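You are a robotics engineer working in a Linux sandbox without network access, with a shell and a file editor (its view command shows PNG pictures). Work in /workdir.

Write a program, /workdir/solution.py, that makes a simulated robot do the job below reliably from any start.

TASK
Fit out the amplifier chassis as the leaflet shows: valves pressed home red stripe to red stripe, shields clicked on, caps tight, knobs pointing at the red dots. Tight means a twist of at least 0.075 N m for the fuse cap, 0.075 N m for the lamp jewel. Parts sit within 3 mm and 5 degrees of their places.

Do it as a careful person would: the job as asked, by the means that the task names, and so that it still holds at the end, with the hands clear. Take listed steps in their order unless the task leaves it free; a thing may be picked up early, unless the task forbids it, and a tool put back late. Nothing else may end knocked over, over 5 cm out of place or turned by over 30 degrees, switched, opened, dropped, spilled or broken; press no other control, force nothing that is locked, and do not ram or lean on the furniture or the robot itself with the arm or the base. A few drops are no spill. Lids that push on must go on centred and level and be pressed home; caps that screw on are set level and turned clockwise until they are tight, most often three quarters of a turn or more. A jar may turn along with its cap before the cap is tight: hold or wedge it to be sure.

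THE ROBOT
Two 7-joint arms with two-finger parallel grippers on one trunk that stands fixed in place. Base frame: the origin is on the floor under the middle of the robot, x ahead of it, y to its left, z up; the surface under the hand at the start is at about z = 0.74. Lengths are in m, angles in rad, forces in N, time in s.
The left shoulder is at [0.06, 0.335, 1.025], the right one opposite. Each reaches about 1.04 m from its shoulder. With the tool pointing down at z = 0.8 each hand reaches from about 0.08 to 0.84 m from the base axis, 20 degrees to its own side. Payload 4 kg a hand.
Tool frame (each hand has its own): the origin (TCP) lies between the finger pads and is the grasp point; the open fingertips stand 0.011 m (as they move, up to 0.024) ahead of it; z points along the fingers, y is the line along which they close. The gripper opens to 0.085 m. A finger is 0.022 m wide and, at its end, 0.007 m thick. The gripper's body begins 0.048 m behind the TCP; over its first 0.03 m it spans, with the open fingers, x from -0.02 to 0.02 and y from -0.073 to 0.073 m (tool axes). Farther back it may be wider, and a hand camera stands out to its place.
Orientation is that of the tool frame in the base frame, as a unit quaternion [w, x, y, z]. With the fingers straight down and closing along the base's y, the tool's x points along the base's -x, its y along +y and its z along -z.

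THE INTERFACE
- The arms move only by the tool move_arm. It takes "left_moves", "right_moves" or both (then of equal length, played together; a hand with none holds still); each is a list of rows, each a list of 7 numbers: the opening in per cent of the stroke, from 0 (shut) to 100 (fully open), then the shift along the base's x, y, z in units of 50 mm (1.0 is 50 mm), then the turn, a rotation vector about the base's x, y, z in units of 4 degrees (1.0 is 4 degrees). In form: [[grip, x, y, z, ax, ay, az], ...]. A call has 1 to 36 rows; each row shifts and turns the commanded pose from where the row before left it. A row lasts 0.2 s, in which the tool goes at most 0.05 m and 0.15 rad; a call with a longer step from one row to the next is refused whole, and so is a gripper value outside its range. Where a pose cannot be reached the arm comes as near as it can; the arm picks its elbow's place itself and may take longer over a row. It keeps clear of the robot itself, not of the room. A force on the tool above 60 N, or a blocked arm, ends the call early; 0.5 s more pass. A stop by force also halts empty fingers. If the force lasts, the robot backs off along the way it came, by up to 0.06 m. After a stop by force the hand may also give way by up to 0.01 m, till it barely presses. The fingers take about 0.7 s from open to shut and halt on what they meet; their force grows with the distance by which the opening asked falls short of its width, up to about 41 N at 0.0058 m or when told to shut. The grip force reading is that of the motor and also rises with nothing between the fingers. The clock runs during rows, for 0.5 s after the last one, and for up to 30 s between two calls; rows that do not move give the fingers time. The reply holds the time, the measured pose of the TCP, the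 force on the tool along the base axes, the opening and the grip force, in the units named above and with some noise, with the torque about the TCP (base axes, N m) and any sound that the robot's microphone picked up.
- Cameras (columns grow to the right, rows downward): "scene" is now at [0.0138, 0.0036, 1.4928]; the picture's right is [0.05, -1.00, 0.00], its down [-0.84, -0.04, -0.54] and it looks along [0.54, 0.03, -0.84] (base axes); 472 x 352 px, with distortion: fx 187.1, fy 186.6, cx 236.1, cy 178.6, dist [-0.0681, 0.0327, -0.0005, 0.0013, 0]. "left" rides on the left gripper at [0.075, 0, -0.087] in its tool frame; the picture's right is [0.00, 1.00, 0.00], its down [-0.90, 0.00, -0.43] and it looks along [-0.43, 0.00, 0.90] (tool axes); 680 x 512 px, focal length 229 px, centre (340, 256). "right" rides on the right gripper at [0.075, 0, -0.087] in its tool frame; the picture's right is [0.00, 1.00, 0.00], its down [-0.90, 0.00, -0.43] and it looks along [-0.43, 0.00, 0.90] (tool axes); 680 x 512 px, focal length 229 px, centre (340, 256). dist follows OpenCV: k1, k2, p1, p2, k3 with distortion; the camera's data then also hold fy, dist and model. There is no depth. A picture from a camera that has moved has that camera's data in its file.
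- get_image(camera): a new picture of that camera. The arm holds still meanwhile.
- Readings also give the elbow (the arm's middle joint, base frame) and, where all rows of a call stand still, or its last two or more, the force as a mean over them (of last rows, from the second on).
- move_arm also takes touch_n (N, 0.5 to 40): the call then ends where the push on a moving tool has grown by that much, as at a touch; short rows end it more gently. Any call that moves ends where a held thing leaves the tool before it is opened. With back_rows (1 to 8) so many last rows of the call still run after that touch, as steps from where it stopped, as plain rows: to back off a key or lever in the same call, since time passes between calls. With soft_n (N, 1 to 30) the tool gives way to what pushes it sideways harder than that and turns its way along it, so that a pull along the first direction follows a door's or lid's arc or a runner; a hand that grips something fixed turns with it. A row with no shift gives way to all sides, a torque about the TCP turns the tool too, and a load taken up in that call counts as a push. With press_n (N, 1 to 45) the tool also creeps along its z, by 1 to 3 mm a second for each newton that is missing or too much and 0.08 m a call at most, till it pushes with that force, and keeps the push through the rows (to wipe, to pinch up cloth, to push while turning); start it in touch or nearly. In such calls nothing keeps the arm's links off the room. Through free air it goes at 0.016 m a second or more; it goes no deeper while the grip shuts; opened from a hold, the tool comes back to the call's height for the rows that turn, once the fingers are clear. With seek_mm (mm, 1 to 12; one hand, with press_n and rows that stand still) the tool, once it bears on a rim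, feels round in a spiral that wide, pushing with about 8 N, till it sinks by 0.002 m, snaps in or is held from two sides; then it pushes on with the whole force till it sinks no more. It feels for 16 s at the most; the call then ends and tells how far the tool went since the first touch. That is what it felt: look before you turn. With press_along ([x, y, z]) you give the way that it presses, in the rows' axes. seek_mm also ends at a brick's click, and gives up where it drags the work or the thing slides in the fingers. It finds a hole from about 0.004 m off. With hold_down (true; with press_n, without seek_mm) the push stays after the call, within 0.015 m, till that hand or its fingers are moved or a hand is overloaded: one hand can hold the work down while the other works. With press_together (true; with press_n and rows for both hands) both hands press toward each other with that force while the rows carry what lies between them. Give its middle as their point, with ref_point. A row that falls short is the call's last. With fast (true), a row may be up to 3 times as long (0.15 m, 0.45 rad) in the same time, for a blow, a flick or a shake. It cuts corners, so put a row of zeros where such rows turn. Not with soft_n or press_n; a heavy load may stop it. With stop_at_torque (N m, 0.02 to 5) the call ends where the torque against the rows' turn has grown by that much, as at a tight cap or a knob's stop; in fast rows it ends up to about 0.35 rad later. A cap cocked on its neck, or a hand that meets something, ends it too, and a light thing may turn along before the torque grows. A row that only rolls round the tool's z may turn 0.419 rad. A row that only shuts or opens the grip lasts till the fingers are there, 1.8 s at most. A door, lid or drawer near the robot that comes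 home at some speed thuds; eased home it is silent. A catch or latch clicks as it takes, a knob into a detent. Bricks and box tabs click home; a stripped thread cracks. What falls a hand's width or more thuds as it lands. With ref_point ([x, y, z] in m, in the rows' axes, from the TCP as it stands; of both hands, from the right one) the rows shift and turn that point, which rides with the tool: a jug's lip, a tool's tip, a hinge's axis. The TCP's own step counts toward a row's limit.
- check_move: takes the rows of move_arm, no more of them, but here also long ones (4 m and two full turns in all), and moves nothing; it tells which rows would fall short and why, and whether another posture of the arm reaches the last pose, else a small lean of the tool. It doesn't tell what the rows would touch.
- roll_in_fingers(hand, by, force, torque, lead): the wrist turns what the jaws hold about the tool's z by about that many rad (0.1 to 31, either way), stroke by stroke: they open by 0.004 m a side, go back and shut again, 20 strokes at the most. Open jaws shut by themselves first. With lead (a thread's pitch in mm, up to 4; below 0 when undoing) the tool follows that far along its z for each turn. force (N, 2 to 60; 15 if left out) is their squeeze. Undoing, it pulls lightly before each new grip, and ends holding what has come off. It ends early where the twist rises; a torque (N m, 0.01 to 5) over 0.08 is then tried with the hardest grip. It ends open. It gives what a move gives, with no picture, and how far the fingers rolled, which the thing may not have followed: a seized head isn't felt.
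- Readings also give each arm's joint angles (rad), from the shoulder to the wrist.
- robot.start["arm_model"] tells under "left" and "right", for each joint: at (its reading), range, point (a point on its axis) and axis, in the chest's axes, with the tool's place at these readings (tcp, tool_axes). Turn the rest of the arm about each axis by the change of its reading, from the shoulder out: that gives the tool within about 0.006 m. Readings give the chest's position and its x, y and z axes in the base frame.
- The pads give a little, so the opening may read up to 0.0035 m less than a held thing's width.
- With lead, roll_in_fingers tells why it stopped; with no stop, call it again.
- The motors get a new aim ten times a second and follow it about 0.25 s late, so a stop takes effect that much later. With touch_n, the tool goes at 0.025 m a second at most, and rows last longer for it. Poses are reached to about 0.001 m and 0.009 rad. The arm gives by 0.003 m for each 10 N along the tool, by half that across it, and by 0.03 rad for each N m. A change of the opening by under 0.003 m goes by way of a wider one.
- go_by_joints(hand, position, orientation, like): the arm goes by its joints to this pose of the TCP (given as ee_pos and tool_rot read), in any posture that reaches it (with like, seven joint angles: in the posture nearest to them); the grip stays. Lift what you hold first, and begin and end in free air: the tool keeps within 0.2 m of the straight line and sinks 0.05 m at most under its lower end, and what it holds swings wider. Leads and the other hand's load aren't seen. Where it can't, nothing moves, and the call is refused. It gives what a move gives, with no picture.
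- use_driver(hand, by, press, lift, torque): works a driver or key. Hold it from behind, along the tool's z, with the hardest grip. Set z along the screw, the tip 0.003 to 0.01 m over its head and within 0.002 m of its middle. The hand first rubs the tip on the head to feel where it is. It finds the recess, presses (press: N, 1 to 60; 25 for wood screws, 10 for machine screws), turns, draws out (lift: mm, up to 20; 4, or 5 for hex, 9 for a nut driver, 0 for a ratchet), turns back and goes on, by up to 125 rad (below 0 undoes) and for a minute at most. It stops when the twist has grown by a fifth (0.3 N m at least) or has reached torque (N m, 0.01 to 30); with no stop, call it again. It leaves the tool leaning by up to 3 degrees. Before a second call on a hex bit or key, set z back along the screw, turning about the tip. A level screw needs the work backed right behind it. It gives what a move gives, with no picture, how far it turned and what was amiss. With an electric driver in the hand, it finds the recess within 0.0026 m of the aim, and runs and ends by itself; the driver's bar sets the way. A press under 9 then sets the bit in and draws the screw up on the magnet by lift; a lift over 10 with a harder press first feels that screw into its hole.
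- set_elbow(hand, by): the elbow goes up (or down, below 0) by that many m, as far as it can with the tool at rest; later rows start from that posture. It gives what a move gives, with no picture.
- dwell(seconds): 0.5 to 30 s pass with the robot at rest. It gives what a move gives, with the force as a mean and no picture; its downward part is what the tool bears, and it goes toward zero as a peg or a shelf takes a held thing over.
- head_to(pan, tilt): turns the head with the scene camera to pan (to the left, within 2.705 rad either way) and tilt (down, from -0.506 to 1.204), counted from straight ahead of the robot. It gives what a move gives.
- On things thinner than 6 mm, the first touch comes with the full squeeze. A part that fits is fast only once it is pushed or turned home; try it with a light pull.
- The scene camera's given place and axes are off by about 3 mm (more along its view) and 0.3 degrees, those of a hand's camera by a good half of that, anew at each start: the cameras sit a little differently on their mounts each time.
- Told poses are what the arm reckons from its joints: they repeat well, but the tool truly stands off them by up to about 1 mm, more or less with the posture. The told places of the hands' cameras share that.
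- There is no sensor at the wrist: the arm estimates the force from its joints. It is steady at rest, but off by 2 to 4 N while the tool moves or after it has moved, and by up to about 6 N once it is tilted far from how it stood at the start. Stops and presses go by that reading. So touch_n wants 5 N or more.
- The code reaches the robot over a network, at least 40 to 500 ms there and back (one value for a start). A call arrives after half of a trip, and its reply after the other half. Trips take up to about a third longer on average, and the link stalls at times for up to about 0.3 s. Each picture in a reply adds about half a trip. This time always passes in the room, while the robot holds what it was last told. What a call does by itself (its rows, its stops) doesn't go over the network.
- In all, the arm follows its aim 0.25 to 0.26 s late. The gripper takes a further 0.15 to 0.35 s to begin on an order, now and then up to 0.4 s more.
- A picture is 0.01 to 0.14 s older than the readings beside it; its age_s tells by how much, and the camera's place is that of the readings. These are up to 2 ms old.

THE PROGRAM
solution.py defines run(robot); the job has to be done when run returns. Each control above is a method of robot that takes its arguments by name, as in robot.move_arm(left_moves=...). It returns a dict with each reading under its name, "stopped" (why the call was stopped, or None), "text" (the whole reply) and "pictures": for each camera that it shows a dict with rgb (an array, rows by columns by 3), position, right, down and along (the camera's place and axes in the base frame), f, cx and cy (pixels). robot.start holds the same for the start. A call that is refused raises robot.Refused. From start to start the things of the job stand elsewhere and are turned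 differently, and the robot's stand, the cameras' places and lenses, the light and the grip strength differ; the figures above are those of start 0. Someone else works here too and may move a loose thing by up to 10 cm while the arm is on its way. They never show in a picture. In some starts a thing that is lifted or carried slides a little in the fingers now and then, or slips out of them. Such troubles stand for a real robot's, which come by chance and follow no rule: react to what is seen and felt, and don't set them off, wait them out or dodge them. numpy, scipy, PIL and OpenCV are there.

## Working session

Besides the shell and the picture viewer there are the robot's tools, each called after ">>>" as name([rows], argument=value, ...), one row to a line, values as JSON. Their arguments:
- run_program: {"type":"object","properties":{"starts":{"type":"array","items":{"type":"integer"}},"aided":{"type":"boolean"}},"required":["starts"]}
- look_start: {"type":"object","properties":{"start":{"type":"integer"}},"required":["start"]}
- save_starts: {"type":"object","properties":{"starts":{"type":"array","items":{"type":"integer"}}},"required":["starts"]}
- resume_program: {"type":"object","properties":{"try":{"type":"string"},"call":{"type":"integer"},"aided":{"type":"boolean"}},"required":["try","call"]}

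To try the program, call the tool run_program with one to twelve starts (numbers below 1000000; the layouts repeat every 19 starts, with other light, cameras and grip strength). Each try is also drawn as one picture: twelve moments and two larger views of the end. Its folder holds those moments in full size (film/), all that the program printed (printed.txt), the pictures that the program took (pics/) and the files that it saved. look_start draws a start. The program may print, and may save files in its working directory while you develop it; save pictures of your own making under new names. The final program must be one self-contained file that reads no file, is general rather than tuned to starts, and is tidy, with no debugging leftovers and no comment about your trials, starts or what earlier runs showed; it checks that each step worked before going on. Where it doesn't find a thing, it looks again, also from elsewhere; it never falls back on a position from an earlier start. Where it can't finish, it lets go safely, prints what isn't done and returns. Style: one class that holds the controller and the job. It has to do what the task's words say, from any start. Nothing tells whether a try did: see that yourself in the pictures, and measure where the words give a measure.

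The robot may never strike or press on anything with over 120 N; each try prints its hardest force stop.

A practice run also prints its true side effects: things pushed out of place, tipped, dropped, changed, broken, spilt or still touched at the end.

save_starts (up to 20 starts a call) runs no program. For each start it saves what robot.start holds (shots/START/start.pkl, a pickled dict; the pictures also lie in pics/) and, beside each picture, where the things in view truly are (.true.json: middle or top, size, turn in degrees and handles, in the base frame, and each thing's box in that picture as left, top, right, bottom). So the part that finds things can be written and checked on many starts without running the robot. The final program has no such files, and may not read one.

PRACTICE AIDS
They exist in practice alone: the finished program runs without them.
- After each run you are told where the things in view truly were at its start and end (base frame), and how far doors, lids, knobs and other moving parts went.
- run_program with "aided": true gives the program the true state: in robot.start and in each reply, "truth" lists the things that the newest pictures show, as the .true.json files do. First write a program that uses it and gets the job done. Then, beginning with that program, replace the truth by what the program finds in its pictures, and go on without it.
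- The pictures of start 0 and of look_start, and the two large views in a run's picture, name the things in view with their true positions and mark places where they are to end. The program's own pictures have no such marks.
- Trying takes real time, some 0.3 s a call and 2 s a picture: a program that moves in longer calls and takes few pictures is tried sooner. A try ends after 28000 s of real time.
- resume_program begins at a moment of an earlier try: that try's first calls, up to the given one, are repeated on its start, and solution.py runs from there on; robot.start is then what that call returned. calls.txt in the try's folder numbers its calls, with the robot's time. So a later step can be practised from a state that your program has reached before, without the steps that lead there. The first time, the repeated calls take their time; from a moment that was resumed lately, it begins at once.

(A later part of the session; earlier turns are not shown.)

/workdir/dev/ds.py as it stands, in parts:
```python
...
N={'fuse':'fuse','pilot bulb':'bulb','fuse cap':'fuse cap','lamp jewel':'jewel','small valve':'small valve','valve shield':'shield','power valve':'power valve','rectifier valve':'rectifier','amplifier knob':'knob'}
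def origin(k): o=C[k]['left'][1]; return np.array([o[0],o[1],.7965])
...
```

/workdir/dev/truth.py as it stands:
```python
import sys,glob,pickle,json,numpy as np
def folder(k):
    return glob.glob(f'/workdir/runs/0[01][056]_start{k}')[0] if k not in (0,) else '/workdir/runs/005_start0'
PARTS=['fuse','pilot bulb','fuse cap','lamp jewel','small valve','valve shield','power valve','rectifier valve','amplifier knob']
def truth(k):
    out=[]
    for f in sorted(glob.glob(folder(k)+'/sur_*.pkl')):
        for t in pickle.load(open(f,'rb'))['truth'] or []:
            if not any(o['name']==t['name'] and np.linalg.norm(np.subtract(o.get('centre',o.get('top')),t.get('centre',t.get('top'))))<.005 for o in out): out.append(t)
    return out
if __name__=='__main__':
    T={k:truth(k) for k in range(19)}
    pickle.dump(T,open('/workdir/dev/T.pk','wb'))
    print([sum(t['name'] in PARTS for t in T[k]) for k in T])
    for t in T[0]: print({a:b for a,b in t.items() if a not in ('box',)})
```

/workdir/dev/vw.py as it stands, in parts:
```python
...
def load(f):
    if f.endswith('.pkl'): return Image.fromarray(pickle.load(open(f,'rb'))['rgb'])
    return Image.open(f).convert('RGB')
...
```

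```bash
cd /workdir; echo ------; cat dev/base.py; echo -----; cat dev/ds.py; echo ----; cat dev/t3.py; cat dev/vw.py
```

```text
------
import numpy as np, pickle, time, sys, json
sys.path.insert(0,'/workdir/dev')
from scipy.spatial.transform import Rotation as Rot
from chas import *
np.set_printoptions(precision=4,suppress=True,linewidth=170)
DOWN = np.diag([-1.0, 1.0, -1.0])
SG={'left':1,'right':-1}
def ry(a): return Rot.from_rotvec([0,np.radians(a),0]).as_matrix()
def rx(a): return Rot.from_rotvec([np.radians(a),0,0]).as_matrix()
def wrap(a): return (a+180)%360-180
class B:
    def __init__(s, robot):
        s.r=robot; s.last=robot.start; s.grip={h:min(100,robot.start[h+'_gripper_width']/0.085*100) for h in SG}; s.log=[]
        s.cmd={h:s.pose(h) for h in SG}
    def pose(s,h):
        q=s.last[h+'_tool_rot']
        return np.array(s.last[h+'_ee_pos']), Rot.from_quat([q[1],q[2],q[3],q[0]]).as_matrix()
    def split(s,h,R,near=None):
        z=R[:,2]; ax=np.cross([0,0,-1],z); n=np.linalg.norm(ax)
        lean=ax/max(n,1e-9)*np.arctan2(n,-z[2])
        M=Rot.from_rotvec(-lean).as_matrix()@R@DOWN.T
        y=np.degrees(np.arctan2(M[1,0],M[0,0]))
        if near is None:
            p=s.cmd[h][0]; az=np.degrees(np.arctan2(p[1]-SG[h]*.335,p[0]-.06))
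            near=az+SG[h]*(180-np.degrees(s.last[h+'_joint angles'][6]))
        return lean, near+wrap(y-near)
    def rows(s,h,p=None,yaw=None,lean=None,grip=None,step=0.045,astep=0.14):
        p0,R0=s.cmd[h]; l0,y0=s.split(h,R0)
        p=p0 if p is None else np.array(p,float)
        if lean is None: lean=l0 if yaw is None else np.zeros(3)
        lean=np.array(lean,float)
        if yaw is None: yaw=y0
        n=max(1,int(np.ceil(max(np.linalg.norm(p-p0)/step,(np.linalg.norm(lean-l0)+np.radians(abs(yaw-y0)))/astep))))
        if grip is not None: s.grip[h]=grip
        out=[]; Rp=R0
        for k in range(1,n+1):
            R=Rot.from_rotvec(l0+(lean-l0)*k/n).as_matrix()@rz(y0+(yaw-y0)*k/n)@DOWN
            out.append([float(s.grip[h])]+list(map(float,(p-p0)/n/0.05))+list(map(float,Rot.from_matrix(R@Rp.T).as_rotvec(degrees=True)/4))); Rp=R
        return out
    def move(s,h,rows,**k):
        for i in range(0,len(rows),36):
            rr=rows[i:i+36]
            s.last=s.r.move_arm(**{h+'_moves':rr},**k)
            p,R=s.cmd[h]
            for r in rr: p=p+np.array(r[1:4])*.05; R=Rot.from_rotvec(np.array(r[4:])*4,degrees=True).as_matrix()@R
            s.cmd[h]=p,R
            pm,Rm=s.pose(h)
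            if s.last['stopped'] or np.linalg.norm(pm-p)>.004 or Rot.from_matrix(R@Rm.T).magnitude()>.04 or 'press_n' in k:
                s.cmd[h]=pm,Rm
            if s.last['stopped']: break
        return s.last
    def go(s,h,p=None,yaw=None,lean=None,grip=None,step=0.045,astep=0.14,settle=1,**k):
        r=s.rows(h,p,yaw,lean,grip,step,astep)
        return s.move(h,r+[[float(s.grip[h]),0,0,0,0,0,0]]*settle,**k)
    def by(s,h,d,**k): return s.go(h,s.cmd[h][0]+np.array(d),**k)
    def hold(s,h,grip=None,n=1,**k):
        if grip is not None: s.grip[h]=grip
        return s.move(h,[[float(s.grip[h]),0,0,0,0,0,0]]*n,**k)
    def pic(s,h,name=None):
        r=s.r.get_image(camera=h)
        p=r['pictures'][h]
        p['width']=s.last.get(h+'_gripper_width'); p['truth']=r.get('truth'); p['hand']=h; p['name']=name
        if h in SG: p['tcp'],p['R']=s.pose(h)
        pickle.dump(p,open(f'{name}.pkl','wb'))
        return p
    def show(s,h,t=''):
        l=s.last; p,R=s.pose(h); le,y=s.split(h,R)
        print(t,'t',l['clock'],p,np.round(np.degrees(le[:2]),2),round(y,2),'F',l[h+'_ft_force'],'T',l[h+'_ft_torque'],'w',l[h+'_gripper_width'],l[h+'_grasp_force'],l['stopped'] or '')
    def extra(s):
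        print('    >',[l for l in s.last['text'].split('\n') if not l.startswith(('left_','right_','chest','head','clock','stopped')) and 'allow a turn' not in l])
from scipy.optimize import least_squares
G=np.array([m[1] for m in MARKS],float)
def calibrate(b,h,o):
    g=SG[h]; V=[]
    b.go(h,o+[-.03,0,.2],0)
    for x,y,yaw,l in [(-.02,0,0,(0,0,0)),(-.02,.07,90,(0,0,0)),(-.02,0,180,(0,0,0)),(-.02,-.07,0,(0,0,0)),(-.02,0,0,(.45,0,0)),(-.02,0,0,(-.45,0,0))]:
        b.go(h,o+[x,g*y,.09],g*yaw,lean=l,settle=2); V.append(View(b.pic(h,f'cal_{h}{len(V)}')))
    b.go(h,o+[-.05,0,.15],0)
    e=[mark(V[0],'octal',o+G[i],np.eye(3),.012) for i in (3,4)]
    o=o+np.mean([x[1]-o-G[i] for x,i in zip(e,(3,4))],0); obs=[]
    for k,v in enumerate(V):
        for i,(kind,_) in enumerate(MARKS):
            s,X=mark(v,kind,o+G[i],np.eye(3),.007)
            if s>.75 and np.linalg.norm(v.project(X)-[340,180])<230: obs.append((k,i,v.project(X),s))
    def res(x):
        for v in V: v.remount(x[:6])
        P=o+x[6:9]+G@rz(np.degrees(x[9])).T
        return np.concatenate([(V[k].project(P[i])-uv) for k,i,uv,s in obs]+[x[:3]/.002*.2,x[3:6]/.003*.2])
    x=least_squares(res,np.zeros(10),loss='soft_l1',f_scale=.3,x_scale=1e-3).x
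    print(h,'mount',x[:6],'origin',o+x[6:9],np.degrees(x[9]))
    return x[:6],o+x[6:9]
def tr(p,name):
    return [(t['centre'],t['yaw'],t['tilt']) for t in (p['truth'] or []) if t['name']==name]
def pct(w): return float(np.clip(w/.085*100,0,100))
-----
import sys,glob,pickle,os,time,numpy as np
sys.path.insert(0,'/workdir/dev')
from sol import *
from truth import folder
from PIL import Image
np.set_printoptions(precision=2,suppress=True,linewidth=200)
def L(f): return pickle.load(open(f,'rb'))
C=L('/workdir/dev/C.pk'); T=L('/workdir/dev/T.pk')
N={'fuse':'fuse','pilot bulb':'bulb','fuse cap':'fuse cap','lamp jewel':'jewel','small valve':'small valve','valve shield':'shield','power valve':'power valve','rectifier valve':'rectifier','amplifier knob':'knob'}
def origin(k): o=C[k]['left'][1]; return np.array([o[0],o[1],.7965])
def mount(k,h): return C[k][h][0]
def mk(p,m,boxes,dz=0):
    v=make_view(p,m); v.pos=v.pos-EZ*dz; return develop(v,boxes,hand_mask(v,p['tcp'],p['R'],p['width']),np.array([4.9,.19,.4]))
def simple_boxes(o): return [box('chassis',(-83,-152,-56),(95,152,0),o)]
def sviews(k,boxes=None,hands=('left','right')):
    return [mk(L(f'{folder(k)}/sur_{h}{i}.pkl'),mount(k,h),boxes or simple_boxes(origin(k)),C[k][h][1][2]-.7965) for h in hands for i in range(14)]
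def save(a,f='/workdir/v/a.png'): Image.fromarray(np.clip(a,0,255).astype('uint8')).save(f)
----
from ds import *
def mid(p): return p.top-p.axis*SHAPES[p.kind]['length']*MM/2
I3=np.eye(3)
def scene(k):
    o=origin(k); V=sviews(k,furniture(o,I3,(100,-100),None))
    leaf=[find_leaflet_edge(V[14*i:14*i+14],o,I3,g) for i,g in enumerate((1,-1))]; rack=find_rack(V[:14],o)
    B=furniture(o,I3,leaf,rack)
    for v in V: set_depth(v,B)
    return o,V,B,leaf,rack
def run1(k):
    t0=time.time(); o,V,B,leaf,rack=scene(k); F=[]; t1=time.time()
    for i,g in enumerate((1,-1)):
        ys=sorted((o[1]-g*.01,o[1]+g*.385))
        f=find_parts(V[14*i:14*i+14],list(SHAPES),B,(o[0]-.22,ys[0],.743),(o[0]+.3,ys[1],.845),8); F+=f
        for p in f:
            if p.kind in MARK: p.mark,p.clear=find_mark(best_views(V[14*i:14*i+14],p.top,8),p)
    0 and print(k,leaf,(rack.centre-o)[:2]*1000,np.round(np.degrees(np.arctan2(rack.axes[1,0],rack.axes[0,0]))),round(t1-t0,1),round(time.time()-t1,1))
    return F
if __name__=='__main__':
    from multiprocessing import Pool
    ks=eval(sys.argv[1]); R=dict(zip(ks,Pool(2).map(run1,ks))); pickle.dump(R,open('/workdir/v/found.pk','wb'))
import sys,pickle,numpy as np
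from PIL import Image
def load(f):
    if f.endswith('.pkl'): return Image.fromarray(pickle.load(open(f,'rb'))['rgb'])
    return Image.open(f).convert('RGB')
if __name__=='__main__':
    # vw.py out scale crop(l,t,r,b|-) rot cols files...
    out,sc,crop,rot,cols=sys.argv[1:6]; sc=float(sc); cols=int(cols)
    ims=[]
    for f in sys.argv[6:]:
        im=load(f)
        if crop!='-': im=im.crop(tuple(map(int,crop.split(','))))
        im=im.rotate(int(rot),expand=True)
        ims.append(im.resize((int(im.width*sc),int(im.height*sc)),Image.BICUBIC))
    w=max(i.width for i in ims); h=max(i.height for i in ims)
    W=Image.new('RGB',(w*cols,h*((len(ims)+cols-1)//cols)))
    for j,im in enumerate(ims): W.paste(im,((j%cols)*w,(j//cols)*h))
    W.save(out)
```

View /workdir/start0/pics/000_scene.png

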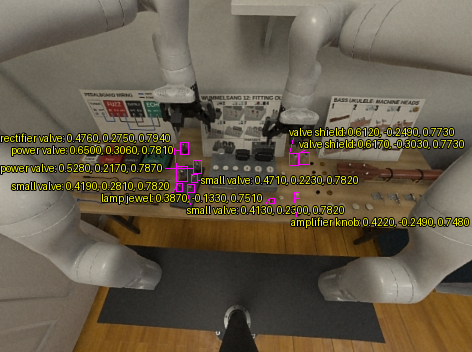

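```bash
cd /workdir; cat dev/e10.py | head -120; echo ----; cat dev/truth.py; python3 - <<'E'
import pickle
T=pickle.load(open('dev/T.pk','rb')); print(type(T)); t=T[0]; print(type(t)); print(t if not isinstance(t,(list,dict)) else (t[:3] if isinstance(t,list) else list(t.items())[:3]))
E
```

```text
import sys; sys.path.insert(0,'/workdir/dev')
from base import *
def run(robot):
    b=B(robot); f=open('log.txt','w'); sys.stdout=f
    b.go('right',[.45,-.05,.98],-90,grip=pct(.03))
    b.go('left',[.45,.25,1.1],270); b.go('left',[.45,.17,1.13],270,lean=[-1.57-.3,0,0],grip=100,settle=3); b.show('left')
    for k,y in enumerate((0,-90,-180,-270)):
        b.go('right',None,y,settle=2); p=b.pic('left',f'hand{k}'); pickle.dump(b.pose('right'),open(f'hand{k}.pk','wb'))
    b.go('right',[.45,-.05,1.08],-180,settle=2); b.pic('left',f'hand4'); pickle.dump(b.pose('right'),open(f'hand4.pk','wb'))
    b.go('right',[.35,-.45,1.05],-60)
    for k,(p,l) in enumerate([((.45,.1,1.15),-1.7),((.5,-.1,1.15),-1.7),((.55,.15,1.0),-1.3)]):
        b.go('left',p,270,lean=[-.6,l,0],settle=2); b.show('left'); b.pic('left',f'room{k}')
    b.go('left',[.35,.45,1.05],270)
    for k,(pan,tilt) in enumerate([(0,.3),(-.4,.3),(0,.7)]):
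        robot.head_to(pan=pan,tilt=tilt); b.pic('scene',f'head{k}')
    h='left'; b.go(h,[.476,.275,.96],19,grip=pct(.045)); b.go(h,[.476,.275,.836],step=.02); b.hold(h,0,5); b.show(h); b.extra(); b.by(h,[0,0,.02]); b.show(h); b.by(h,[0,0,-.02]);b.hold(h,pct(.045),2); b.by(h,[0,0,.1])
    b.go(h,[.413,.23,.94],14,grip=pct(.03)); b.go(h,[.413,.23,.811],step=.02); b.hold(h,0,5); b.show(h); b.extra(); b.hold(h,pct(.03),2); b.by(h,[0,0,.1])
    b.go(h,[.331,.006,.9],14,grip=pct(.02)); b.go(h,[.331,.006,.78],step=.02); b.hold(h,0,5); b.show(h); b.extra(); b.hold(h,pct(.02),2); b.by(h,[0,0,.1])
    f.flush()
----
import sys,glob,pickle,json,numpy as np
def folder(k):
    return glob.glob(f'/workdir/runs/0[01][056]_start{k}')[0] if k not in (0,) else '/workdir/runs/005_start0'
PARTS=['fuse','pilot bulb','fuse cap','lamp jewel','small valve','valve shield','power valve','rectifier valve','amplifier knob']
def truth(k):
    out=[]
    for f in sorted(glob.glob(folder(k)+'/sur_*.pkl')):
        for t in pickle.load(open(f,'rb'))['truth'] or []:
            if not any(o['name']==t['name'] and np.linalg.norm(np.subtract(o.get('centre',o.get('top')),t.get('centre',t.get('top'))))<.005 for o in out): out.append(t)
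    return out
if __name__=='__main__':
    T={k:truth(k) for k in range(19)}
    pickle.dump(T,open('/workdir/dev/T.pk','wb'))
    print([sum(t['name'] in PARTS for t in T[k]) for k in T])
    for t in T[0]: print({a:b for a,b in t.items() if a not in ('box',)})
<class 'dict'>
<class 'list'>
[{'name': 'fuse', 'centre': [0.36, 0.288, 0.76], 'size': [0.006, 0.006, 0.032], 'yaw': -96.0, 'tilt': 0, 'foot_top_z': [0.744, 0.776]}, {'name': 'pilot bulb', 'centre': [0.331, 0.006, 0.753], 'size': [0.01, 0.01, 0.027], 'yaw': -172.0, 'tilt': 0, 'foot_top_z': [0.74, 0.767]}, {'name': 'fuse cap', 'centre': [0.329, -0.244, 0.749], 'size': [0.018, 0.018, 0.018], 'yaw': -155.0, 'tilt': 0, 'foot_top_z': [0.74, 0.758]}]
```

```bash
cd /workdir; ls runs/014_start0 runs/014_start0/film | head -60; head -c 3000 runs/014_start0/calls.txt; echo; cut -c1-260 runs/014_start0/printed.txt | head -60
```

```text
runs/014_start0:
calls.txt
film
film.png
hand0.pk
hand0.pkl
hand1.pk
hand1.pkl
hand2.pk
hand2.pkl
hand3.pk
hand3.pkl
hand4.pk
hand4.pkl
head0.pkl
head1.pkl
head2.pkl
log.txt
pics
printed.txt
room0.pkl
room1.pkl
room2.pkl
solution.py

runs/014_start0/film:
00_0s.png
01_11s.png
02_27s.png
03_35s.png
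04_51s.png
05_53s.png
06_57s.png
07_62s.png
08_73s.png
09_79s.png
10_92s.png
11_92s.png
1 3.3 s move_arm
2 11.0 s move_arm
3 15.2 s move_arm
4 18.7 s move_arm
5 19.1 s get_image
6 22.8 s move_arm
7 23.0 s get_image
8 26.7 s move_arm
9 26.9 s get_image
10 30.6 s move_arm
11 30.9 s get_image
12 34.6 s move_arm
13 34.8 s get_image
14 39.1 s move_arm
15 42.7 s move_arm
16 42.9 s get_image
17 44.5 s move_arm
18 44.7 s get_image
19 47.1 s move_arm
20 47.4 s get_image
21 51.5 s move_arm
22 53.2 s head_to
23 53.5 s get_image
24 55.1 s head_to
25 55.4 s get_image
26 57.0 s head_to
27 57.3 s get_image
28 62.3 s move_arm
29 65.0 s move_arm
30 67.4 s move_arm
31 68.5 s move_arm
32 69.6 s move_arm
33 71.2 s move_arm
34 72.8 s move_arm
35 74.3 s move_arm
36 76.8 s move_arm
37 79.0 s move_arm
38 80.5 s move_arm
39 82.1 s move_arm
40 83.8 s move_arm
41 86.9 s move_arm
42 89.1 s move_arm
43 90.7 s move_arm
44 92.2 s move_arm
```

```bash
cd /workdir; cat dev/e7.py; echo; echo =====; cat dev/e8.py; echo ====; cat runs/011_start0/printed.txt | cut -c1-330 | head -70
```

```text
import sys; sys.path.insert(0,'/workdir/dev')
from base import *
def near(p,name,T):
    t=[x for x in tr(p,name) if np.hypot(x[0][0]-T[0],x[0][1]-T[1])<.02]; print('     truth',t)
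def run(robot):
    b=B(robot); C=pickle.load(open('/workdir/dev/C0.pk','rb'))
    h='left'; o=C[h][1]; b.grip[h]=pct(.029)
    for name,xy,yaw,gy,foot,top,d,tgt,err in [('rectifier valve',(.476,.275),-71,19,.746,.842,.036,(0,-.122,.015),0),('power valve',(.528,.217),-151,29,.746,.828,.031,(0,-.068,.015),0),('power valve',(.650,.306),-165,15,.740,.822,.031,(0,-.018,.015),8)]:
        ztip=top-.03; n=f'pv{yaw}_'
        b.go(h,[*b.cmd[h][0][:2],.96]); b.go(h,[*xy,.96],gy,grip=pct(d+.012)); b.go(h,[*xy,top+.034]); b.pic(h,n+'0')
        b.go(h,[*xy,ztip+.024],step=.02); b.pic(h,n+'1'); b.show(h,'at')
        b.hold(h,pct(d-.004),2); b.show(h,'grip')
        b.by(h,[0,0,.03],step=.01); b.show(h,'lift'); b.extra(); b.pic(h,n+'3')
        L=ztip+.024-foot
        b.go(h,[*xy,.96]); T=o+tgt; py=gy-90-yaw+err
        b.go(h,[T[0],T[1],.96],py); b.go(h,T+[0,0,L+.004]); b.show(h,'hover'); print(T,L); near(b.pic(h,n+'4'),name,T)
        b.go(h,T+[0,0,L-.02],step=.002,touch_n=6); b.show(h,'touch'); b.extra(); near(b.pic(h,n+'5'),name,T)
        for f in (12,22,32):
            b.move(h,[[b.grip[h],0,0,0,0,0,0]]*5,press_n=f); b.show(h,f'press{f}'); b.extra(); near(b.pic(h,n+'6'),name,T)
            if 'heard' in b.last['text']: break
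        b.hold(h,pct(d+.008),2); b.show(h,'open'); b.by(h,[0,0,.06],step=.015); b.extra(); near(b.pic(h,n+'7'),name,T)
    b.go(h,[*b.cmd[h][0][:2],.98]); b.go(h,[.35,.45,1.05],60)
    h='right'; o=C[h][1]
    for name,xy,gy,foot,top,d,tgt in [('valve shield',(.612,-.249),-10,.74,.807,.028,(0,.035,0)),('valve shield',(.617,-.303),-10,.74,.807,.028,(0,.08,0)),('valve shield',(.728,-.268),-10,.74,.807,.028,(0,.125,0))]:
        ztip=top-.024; n=f'sh{tgt[1]}_'
        b.go(h,[*b.cmd[h][0][:2],.98]); b.go(h,[*xy,.98],gy,grip=pct(d+.01)); b.go(h,[*xy,top+.034]); b.pic(h,n+'0')
        b.go(h,[*xy,ztip+.024],step=.02); b.pic(h,n+'1'); b.show(h,'at')
        b.hold(h,pct(d-.004),2); b.show(h,'grip')
        b.by(h,[0,0,.03],step=.01); b.show(h,'lift'); b.extra(); b.pic(h,n+'3')
        L=ztip+.024-foot
        b.go(h,[*xy,.98]); T=o+tgt
        b.go(h,[T[0],T[1],.98],-80); b.go(h,T+[0,0,L+.07]); b.show(h,'hover'); print(T,L); near(b.pic(h,n+'4'),name,T)
        b.go(h,T+[0,0,L-.004],step=.004,touch_n=6); b.show(h,'touch'); b.extra(); near(b.pic(h,n+'5'),name,T)
        for f in (10,18,28):
            b.move(h,[[b.grip[h],0,0,0,0,0,0]]*5,press_n=f); b.show(h,f'press{f}'); b.extra(); near(b.pic(h,n+'6'),name,T)
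            if 'heard' in b.last['text']: break
        b.hold(h,pct(d+.008),2); b.show(h,'open'); b.by(h,[0,0,.06],step=.015); b.extra(); near(b.pic(h,n+'7'),name,T)
    for name,xy,yaw,gy,foot,top,d,tgt,err in [('amplifier knob',(.489,-.204),-55,-55,.74,.757,.021,(-.058,.118,0),0),('amplifier knob',(.422,-.249),-169,-169,.74,.757,.021,(-.058,.072,0),8),('amplifier knob',(.4,-.175),20,-160,.74,.757,.021,(-.058,.026,0),20)]:
        ztip=top-.013; n=f'kn{tgt[1]}_'
        b.go(h,[*b.cmd[h][0][:2],.94]); b.go(h,[*xy,.94],gy,grip=pct(d+.01)); b.go(h,[*xy,top+.034]); b.pic(h,n+'0')
        b.go(h,[*xy,ztip+.024],step=.02); b.pic(h,n+'1'); b.show(h,'at')
        b.hold(h,pct(d-.004),2); b.show(h,'grip')
        b.by(h,[0,0,.03],step=.01); b.show(h,'lift'); b.extra(); b.pic(h,n+'3')
        L=ztip+.024-foot
        b.go(h,[*xy,.94]); T=o+tgt; py=-((-(gy-90-yaw+err))%360)
        b.go(h,[T[0],T[1],.94],py); b.go(h,T+[0,0,L+.017]); b.show(h,'hover'); print(T,L); near(b.pic(h,n+'4'),name,T)
        b.go(h,T+[0,0,L-.004],step=.002,touch_n=6); b.show(h,'touch'); b.extra(); near(b.pic(h,n+'5'),name,T)
        for f in (10,18,28):
            b.move(h,[[b.grip[h],0,0,0,0,0,0]]*5,press_n=f); b.show(h,f'press{f}'); b.extra(); near(b.pic(h,n+'6'),name,T)
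            if 'heard' in b.last['text']: break
        b.hold(h,pct(d+.008),2); b.show(h,'open'); b.by(h,[0,0,.06],step=.015); b.extra(); near(b.pic(h,n+'7'),name,T)

=====
import sys; sys.path.insert(0,'/workdir/dev')
from base import *
def near(p,name,T):
    t=[x for x in tr(p,name) if np.hypot(x[0][0]-T[0],x[0][1]-T[1])<.02]; print('     truth',t)
def run(robot):
    b=B(robot); C=pickle.load(open('/workdir/dev/C0.pk','rb'))
    h='left'; o=C[h][1]; b.grip[h]=pct(.029)
    b.show(h,'start'); print(tr(b.pic(h,'x'),'small valve'))
    b.last=robot.dwell(seconds=.5); b.cmd={k:b.pose(k) for k in SG}; b.show(h,'dwell'); print(tr(b.pic(h,'x'),'small valve'))
    # turn a seated valve
    T=o+(0,.08,0); name='small valve'
    b.go(h,[T[0],T[1],.93],30); b.go(h,[T[0],T[1],.8586],step=.02); b.hold(h,pct(.017),2); b.show(h,'grip'); b.extra()
    for d in (-6,-6,6,6,10,10):
        b.go(h,None,b.split(h,b.cmd[h][1])[1]+d); b.show(h,'turn'); b.extra(); near(b.pic(h,'x'),name,T)
    b.go(h,None,24); b.show(h,'turn'); b.extra(); near(b.pic(h,'x'),name,T)
    for k in range(4):
        b.by(h,[0,0,.002],settle=3); b.show(h,'pull'); b.extra(); near(b.pic(h,'x'),name,T)
    b.by(h,[0,0,.01]); 
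    for err in (40,15):
        b.go(h,[T[0],T[1],.872],24+err); b.go(h,[T[0],T[1],.856],step=.002,touch_n=6); b.show(h,f'touch{err}'); b.extra(); near(b.pic(h,'x'),name,T)
        b.hold(h,n=5,press_n=15); b.show(h,'press'); b.extra(); near(b.pic(h,'x'),name,T)
        b.go(h,[T[0],T[1],.872],step=.005); b.extra()
    b.go(h,[T[0],T[1],.872],24); b.go(h,[T[0],T[1],.856],step=.002,touch_n=6); b.hold(h,n=5,press_n=15); b.show(h,'press'); b.extra(); near(b.pic(h,'x'),name,T)
    b.hold(h,pct(.03),2); b.by(h,[0,0,.08]); b.go(h,[.35,.45,1.05],60)
    h='right'; o=C[h][1]
    for name,xy,yaw,gy,foot,top,d,tgt,err in [('amplifier knob',(.422,-.249),-169,-79,.74,.757,.021,(-.058,.072,0),-40),('amplifier knob',(.534,-.195),-132,-42,.74,.757,.021,(-.058,.026,0),0)]:
        ztip=top-.011; n=f'kn{tgt[1]}_'
        b.go(h,[*b.cmd[h][0][:2],.94]); b.go(h,[*xy,.94],gy,grip=pct(d+.008)); b.go(h,[*xy,top+.034]); b.pic(h,n+'0')
        b.go(h,[*xy,ztip+.024],step=.02); b.pic(h,n+'1'); b.show(h,'at')
        b.hold(h,pct(d-.004),2); b.show(h,'grip')
        b.by(h,[0,0,.03],step=.01); b.show(h,'lift'); b.extra(); b.pic(h,n+'3')
        L=ztip+.024-foot
        b.go(h,[*xy,.94]); T=o+tgt; py=gy-90-yaw+err
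        b.go(h,[T[0],T[1],.94],py); b.go(h,T+[0,0,L+.017]); b.show(h,'hover'); print(T,L); near(b.pic(h,n+'4'),name,T)
        b.go(h,T+[0,0,L-.004],step=.002,touch_n=6); b.show(h,'touch'); b.extra(); near(b.pic(h,n+'5'),name,T)
        for f in (10,16):
            b.move(h,[[b.grip[h],0,0,0,0,0,0]]*5,press_n=f); b.show(h,f'press{f}'); b.extra(); near(b.pic(h,n+'6'),name,T)
        if err:
            for y in (-20,0):
                b.go(h,None,y); b.show(h,'turn'); b.extra(); near(b.pic(h,'x'),name,T)
            b.move(h,[[b.grip[h],0,0,0,0,0,0]]*5,press_n=12); b.show(h,f'press'); b.extra(); near(b.pic(h,n+'6'),name,T)
        b.hold(h,pct(d+.008),2); b.show(h,'open'); b.by(h,[0,0,.06],step=.015); b.extra(); near(b.pic(h,n+'7'),name,T)
    T=o+(-.058,-.122,0); name='fuse cap'
    b.go(h,[T[0],T[1],.9],-60,grip=pct(.027)); b.go(h,[T[0],T[1],.841],step=.02)
    for k in range(4):
        b.last=robot.roll_in_fingers(hand=h,by=12,force=15,torque=.1,lead=1.); b.show(h,'roll'); b.extra(); near(b.pic(h,'x'),name,T)
        if 'rose' in b.last['text']: break
====
at t 337.1 [0.4759 0.2742 0.836 ] [0.09 0.13] 19.11 F [-1.9, -1.5, 1.2] T [-0.03, -0.21, 0.07] w 0.0475 0.0 
grip t 339.6 [0.4759 0.2743 0.8365] [0.11 0.02] 19.11 F [-1.4, -1.8, 1.1] T [0.03, -0.25, 0.03] w 0.0352 15.8 
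lift t 341.3 [0.476  0.2749 0.8665] [0.11 0.02] 19.11 F [-1.4, -1.0, -0.5] T [-0.16, -0.27, -0.05] w 0.0352 15.5 
    > []
hover t 347.5 [ 0.5149 -0.122   0.9061] [ 0.11 -0.23] 0.11 F [-0.8, -1.5, 0.2] T [0.01, -0.34, -0.14] w 0.0352 15.3 
[ 0.5144 -0.122   0.8118] 0.08999999999999997
     truth [([0.514, -0.122, 0.864], -91.0, 0)]
touch t 350.7 [ 0.5145 -0.1221  0.8938] [ 0.11 -0.34] 0.0 F [-0.8, -1.9, 1.0] T [0.07, -0.33, 0.07] w 0.0352 15.4 stopped in row 10 (left hand): the force on the tool changed by as much as was asked; the commanded pose now lies on the row's line, as far along as the tool got
    > []
     truth [([0.514, -0.122, 0.851], -91.0, 0)]
press12 t 352.8 [ 0.5151 -0.1223  0.8924] [ 0.23 -0.34] 0.11 F [-1.6, -0.5, 10.7] T [0.43, -0.23, 0.01] w 0.0352 15.4 
    > []
     truth [([0.515, -0.122, 0.85], -91.0, 0)]
press22 t 354.9 [ 0.5165 -0.1231  0.8873] [-0.23 -0.69] 0.11 F [-2.8, 0.4, 19.4] T [0.43, -0.33, -0.02] w 0.0352 15.8 
    > ['heard: snap']
     truth [([0.516, -0.123, 0.845], -91.0, 2)]
open t 357.2 [ 0.5163 -0.123   0.8873] [-0.23 -0.8 ] 0.11 F [-1.6, -2.4, 0.9] T [0.29, -0.36, 0.05] w 0.0444 0.1 
    > []
     truth [([0.516, -0.123, 0.845], -91.0, 1)]
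at t 366.8 [0.5275 0.2169 0.8216] [0. 0.] 28.96 F [-1.4, -1.5, 1.4] T [0.03, -0.34, -0.15] w 0.0437 0.0 
grip t 369.9 [0.5284 0.2173 0.8217] [-0.11 -0.03] 28.96 F [-0.6, -1.8, 0.9] T [0.13, -0.24, -0.15] w 0.0283 4.1 
lift t 371.6 [0.5279 0.2169 0.8513] [-0.11 -0.03] 28.96 F [-1.1, -0.1, -0.4] T [-0.14, -0.31, -0.05] w 0.0283 5.0 
    > []
hover t 377.6 [ 0.5143 -0.0681  0.8913] [ 0.   -0.16] 90.08 F [-1.9, -1.0, -0.4] T [0.04, -0.49, 0.01] w 0.0283 5.1 
[ 0.5144 -0.068   0.8118] 0.07599999999999996
     truth [([0.514, -0.07, 0.857], -90.0, 0)]
touch t 380.0 [ 0.5147 -0.0684  0.8861] [ 0.16 -0.16] 90.0 F [-2.0, -2.1, 1.2] T [0.23, -0.37, -0.03] w 0.0283 4.6 stopped in row 7 (left hand): the force on the tool changed by as much as was asked; the commanded pose now lies on the row's line, as far along as the tool got
    > []
     truth [([0.515, -0.07, 0.852], -90.0, 1)]
press12 t 382.2 [ 0.5151 -0.0691  0.8779] [-0.16 -0.32] 90.0 F [-3.1, -1.0, 8.8] T [-0.13, -0.46, 0.1] w 0.0283 5.4 
    > []
     truth [([0.515, -0.07, 0.844], -90.0, 3)]
press22 t 384.8 [ 0.5149 -0.0693  0.8622] [-0.41 -0.41] 90.0 F [-2.3, -1.9, 11.5] T [0.07, -0.31, 0.03] w 0.0288 8.2 
    > []
     truth [([0.515, -0.068, 0.842], -98.0, 1)]
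press32 t 386.9 [ 0.5152 -0.0698  0.8521] [-0.49 -0.16] 90.0 F [-6.5, 2.8, 28.0] T [0.21, -0.01, -0.03] w 0.0288 10.7 
    > ['heard: snap']
     truth [([0.515, -0.068, 0.838], -101.0, 0)]
open t 389.3 [ 0.5159 -0.0699  0.8515] [-0.41 -0.24] 89.84 F [-2.0, -1.0, 0.5] T [0.08, -0.45, -0.05] w 0.0396 0.1 
    > []
     truth [([0.515, -0.068, 0.838], -101.0, 0)]
at t 400.1 [0.6497 0.3058 0.8164] [0.11 0.01] 14.82 F [-1.5, -1.7, 0.7] T [0.19, -0.42, -0.13] w 0.0437 0.1 
grip t 403.9 [0.6498 0.3058 0.8169] [0. 0.] 14.82 F [-1.6, -1.6, 1.8] T [0.12, -0.39, -0.19] w 0.0283 4.5 
lift t 405.7 [0.6492 0.3057 0.8459] [0. 0.] 14.82 F [-1.1, -1.1, -0.7] T [-0.1, -0.32, -0.15] w 0.0283 5.1 
    > []
hover t 412.3 [ 0.5139 -0.0186  0.8915] [-0.11  0.4 ] 97.7 F [-0.8, -1.1, 1.1] T [-0.02, -0.09, -0.06] w 0.0283 4.5 
[ 0.5144 -0.018   0.8118] 0.07599999999999996
     truth [([0.514, -0.019, 0.856], -82.0, 0)]
touch t 415.4 [ 0.5148 -0.0188  0.8798] [-0.18  0.31] 97.7 F [-1.3, -0.8, 1.1] T [-0.07, -0.37, -0.09] w 0.0283 5.3 stopped in row 10 (left hand): the force on the tool changed by as much as was asked; the commanded pose now lies on the row's line, as far along as the tool got
    > []
     truth [([0.515, -0.019, 0.844], -82.0, 1)]
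press12 t 417.4 [ 0.5158 -0.0203  0.8769] [-0.41  0.05] 97.7 F [-2.3, -1.9, 8.0] T [0.11, -0.41, -0.05] w 0.0283 5.6 
    > []
     truth [([0.515, -0.02, 0.844], -82.0, 3)]
press22 t 419.6 [ 0.5155 -0.0199  0.8614] [-0.41  0.05] 97.7 F [-1.3, -0.9, 9.5] T [-0.08, -0.17, -0.12] w 0.0288 7.3 
    > []
     truth [([0.515, -0.019, 0.842], -88.0, 1)]
press32 t 421.7 [ 0.5156 -0.0196  0.8527] [-0.49 -0.03] 97.7 F [-7.4, 4.3, 29.6] T [-0.06, -0.01, 0.04] w 0.0288 6.8 
    > ['heard: snap']
     truth [([0.515, -0.018, 0.838], -88.0, 0)]
open t 424.4 [ 0.5155 -0.0196  0.8532] [-0.49 -0.03] 97.7 F [-1.0, -1.3, 1.1] T [-0.07, -0.3, 0.02] w 0.0389 0.0 
    > []
     truth [([0.515, -0.018, 0.838], -88.0, 0)]
at t 438.7 [ 0.6122 -0.2488  0.8066] [-0.02 -0.23] -10.33 F [-0.4, 0.5, -1.3] T [-0.06, 0.06, -0.06] w 0.0379 0.1 
grip t 440.6 [ 0.6121 -0.2487  0.8069] [ 0.09 -0.24] -9.76 F [-0.3, 0.2, -0.8] T [-0.06, 0.05, -0.09] w 0.0276 23.0 
lift t 442.4 [ 0.6125 -0.249   0.8369] [ 0.09 -0.24] -9.76 F [-1.5, 0.0, -1.5] T [0.11, -0.22, -0.17] w 0.0276 22.0 
    > []
hover t 448.6 [0.5146 0.0345 0.9333] [-0.06 -0.25] -79.86 F [0.6, 0.5, -0.4] T [-0.04, 0.08, -0.18] w 0.0276 22.7 
[0.5148 0.0349 0.7965] 0.06700000000000006
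     truth [([0.515, 0.035, 0.9], 35.0, 0)]
```

```bash
cd /workdir; python3 - <<'E'
import sys; sys.path.insert(0,'dev')
from ds import *
for k in range(19):
    o=origin(k); s=f'{k} o={o[0]:.3f},{o[1]:.3f}: '
    for t in T[k]:
        if t['name'] in N:
            c=(np.array(t['centre'])-o)*1000
            s+=f"{ {'fuse':'F','bulb':'B','fuse cap':'C','jewel':'J','small valve':'s','shield':'S','power valve':'P','rectifier':'R','knob':'K'}[N[t['name']]]}({c[0]:.0f},{c[1]:.0f}{','+str(int(t['tilt']))+'°' if t['tilt']>3 else ''}) "
    if k in (0,1,2,8,11,12,14,17,18): print(s)
E
grep -h "def run" -A60 dev/e5.py | head -70
```

```text
0 o=0.514,0.000: F(-154,288) B(-183,6) C(-185,-244) J(-127,-133) s(-43,223) s(-95,281) s(-101,230) S(214,-268) S(103,-303) S(98,-249) P(136,306) P(14,217) R(-38,275) K(-25,-204) K(20,-195) K(-92,-249) K(-114,-175) 
1 o=0.515,0.049: F(-102,273) B(-159,224) C(-78,-229) J(-167,-91) s(9,210) s(-66,363) s(-97,157,90°) S(97,-239) S(149,-293) S(40,-207) P(143,258) P(67,204) R(15,262) K(-114,-129) K(37,-308) K(-164,-138) 
2 o=0.416,-0.001: F(-91,267) B(-140,205,88°) C(-132,-94) J(-125,-263) s(32,180) s(-15,366) s(-32,215) S(89,-183) S(100,-300) S(54,-238) P(224,245) P(84,215) R(20,317,91°) K(-11,-224) K(-110,-211) K(-66,-223) 
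8 o=0.415,-0.051: F(-90,267) B(-153,-5) C(-146,-229) J(-179,-92) s(27,215) s(-105,346,90°) s(-31,215) S(101,-208) S(86,-268) S(49,-212) P(210,289) P(85,215) R(27,267) K(-117,-110) K(31,-278) K(-86,-200) K(-76,-291) 
11 o=0.464,-0.050: F(-138,288) B(150,290) C(-179,-138) J(-147,-215) s(-25,228) s(-54,360,69°) s(-83,232) S(94,-201) S(37,-280) S(43,-228) P(198,284) P(33,223) R(-21,279) K(-122,-145) K(-122,-285) K(-88,-212) K(-23,-297) 
12 o=0.464,-0.100: F(-89,266) B(-123,48) C(-176,-80) J(10,-265) s(35,172,25°) s(-30,266) s(-65,172,25°) S(89,-221) S(218,-266) S(43,-202) P(190,285) P(86,214) R(28,266) K(-136,-195) K(-128,-266) K(-132,-91) K(-48,-256) 
14 o=0.516,0.100: F(-91,266) B(-136,44) C(-141,-284) J(59,-265) s(26,214) s(-29,307) s(-32,214) S(190,-266) S(114,-282) S(98,-190) P(201,266) P(128,256) R(25,329,51°) K(-29,-183) K(1,-257) K(-122,-148) K(-74,-248) 
17 o=0.615,0.001: F(-90,265) B(-97,177) C(-96,-183) J(100,-315) s(27,213) s(-2,327) s(-65,171,26°) S(94,-254) S(156,-308) S(83,-208) P(179,252) P(85,213) R(27,265) K(14,-213) K(-51,-249) K(-1,-272) 
18 o=0.664,-0.050: F(-94,268) B(-114,-84) C(-154,-176) J(-119,-117) s(25,221) s(-35,270) s(-33,218) S(170,-276) S(118,-275) S(74,-222) P(150,327) P(83,223) R(22,273) K(-15,-242) K(65,-286) K(-51,-194) K(-95,-300) 
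def run(robot):
    b=B(robot); C=pickle.load(open('/workdir/dev/C0.pk','rb'))
    b.go('right',[0.35,-0.45,1.05],-60)
    h='left'; o=C[h][1]
    for name,xy,ztip,d,tgt in [('fuse',(.360,.288),.767,.00635,(-.058,-.122,.018)),('pilot bulb',(.331,.006),.756,.010,(-.058,-.072,.011))]:
        foot=.744 if name=='fuse' else .74
        b.go(h,[*xy,.90],10,grip=pct(d+.02)); b.go(h,[*xy,ztip+.024+.03]); b.pic(h,name+'0')
        b.go(h,[*xy,ztip+.024],step=.02); b.pic(h,name+'1'); b.show(h,'at')
        b.hold(h,pct(d-.003),2); b.show(h,'grip'); b.pic(h,name+'2')
        b.by(h,[0,0,.03],step=.01); b.show(h,'lift'); print(tr(b.pic(h,name+'3'),name))
        L=ztip+.024-foot
        b.go(h,[*xy,.90]); T=o+tgt
        b.go(h,[T[0],T[1],.90],0); b.go(h,T+[0,0,L+.004],0); b.show(h,'hover'); print(tr(b.pic(h,name+'4'),name),T)
        b.move(h,[[b.grip[h],0,0,0,0,0,0]]*3,press_n=8,seek_mm=3); b.show(h,'seek'); b.extra(); print(tr(b.pic(h,name+'5'),name))
        b.hold(h,pct(d+.008),2); b.show(h,'open'); b.by(h,[0,0,.03],step=.01); b.extra(); print(tr(b.pic(h,name+'6'),name))
        b.by(h,[0,0,.03])
    b.go(h,[0.35,0.45,1.05],60)
    h='right'; o=C[h][1]
    for name,xy,ztip,d,tgt in [('lamp jewel',(.387,-.133),.744,.021,(-.058,-.072,.011)),('fuse cap',(.329,-.244),.745,.018,(-.058,-.122,.018))]:
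        b.go(h,[*xy,.90],0,grip=pct(d+.012)); b.go(h,[*xy,ztip+.024+.03]); b.pic(h,name+'0')
        b.go(h,[*xy,ztip+.024],step=.02); b.pic(h,name+'1'); b.show(h,'at')
        b.hold(h,pct(d-.003),2); b.show(h,'grip'); b.pic(h,name+'2')
        b.by(h,[0,0,.03],step=.01); b.show(h,'lift'); print(tr(b.pic(h,name+'3'),name))
        L=ztip+.024-.74
        b.go(h,[*xy,.90]); T=o+tgt
        b.go(h,[T[0],T[1],.90],20); b.go(h,T+[0,0,L+.02],20); b.show(h,'hover'); print(tr(b.pic(h,name+'4'),name),T)
        b.go(h,T+[0,0,L+.003],step=.005,touch_n=6); b.show(h,'low')
        b.move(h,[[b.grip[h],0,0,0,0,0,0]]*3,press_n=6); b.show(h,'press'); b.extra(); print(tr(b.pic(h,name+'5'),name))
        for k in range(6):
            b.move(h,[[b.grip[h],0,0,0,0,0,-2]]*6+[[b.grip[h],0,0,0,0,0,0]]*2,press_n=5); b.show(h,'turn'); b.extra()
        print(tr(b.pic(h,name+'6'),name))
        b.hold(h,pct(d+.008),2); b.show(h,'open'); b.by(h,[0,0,.03],step=.01); b.extra(); print(tr(b.pic(h,name+'7'),name))
        b.by(h,[0,0,.03]); b.go(h,None,0)
```

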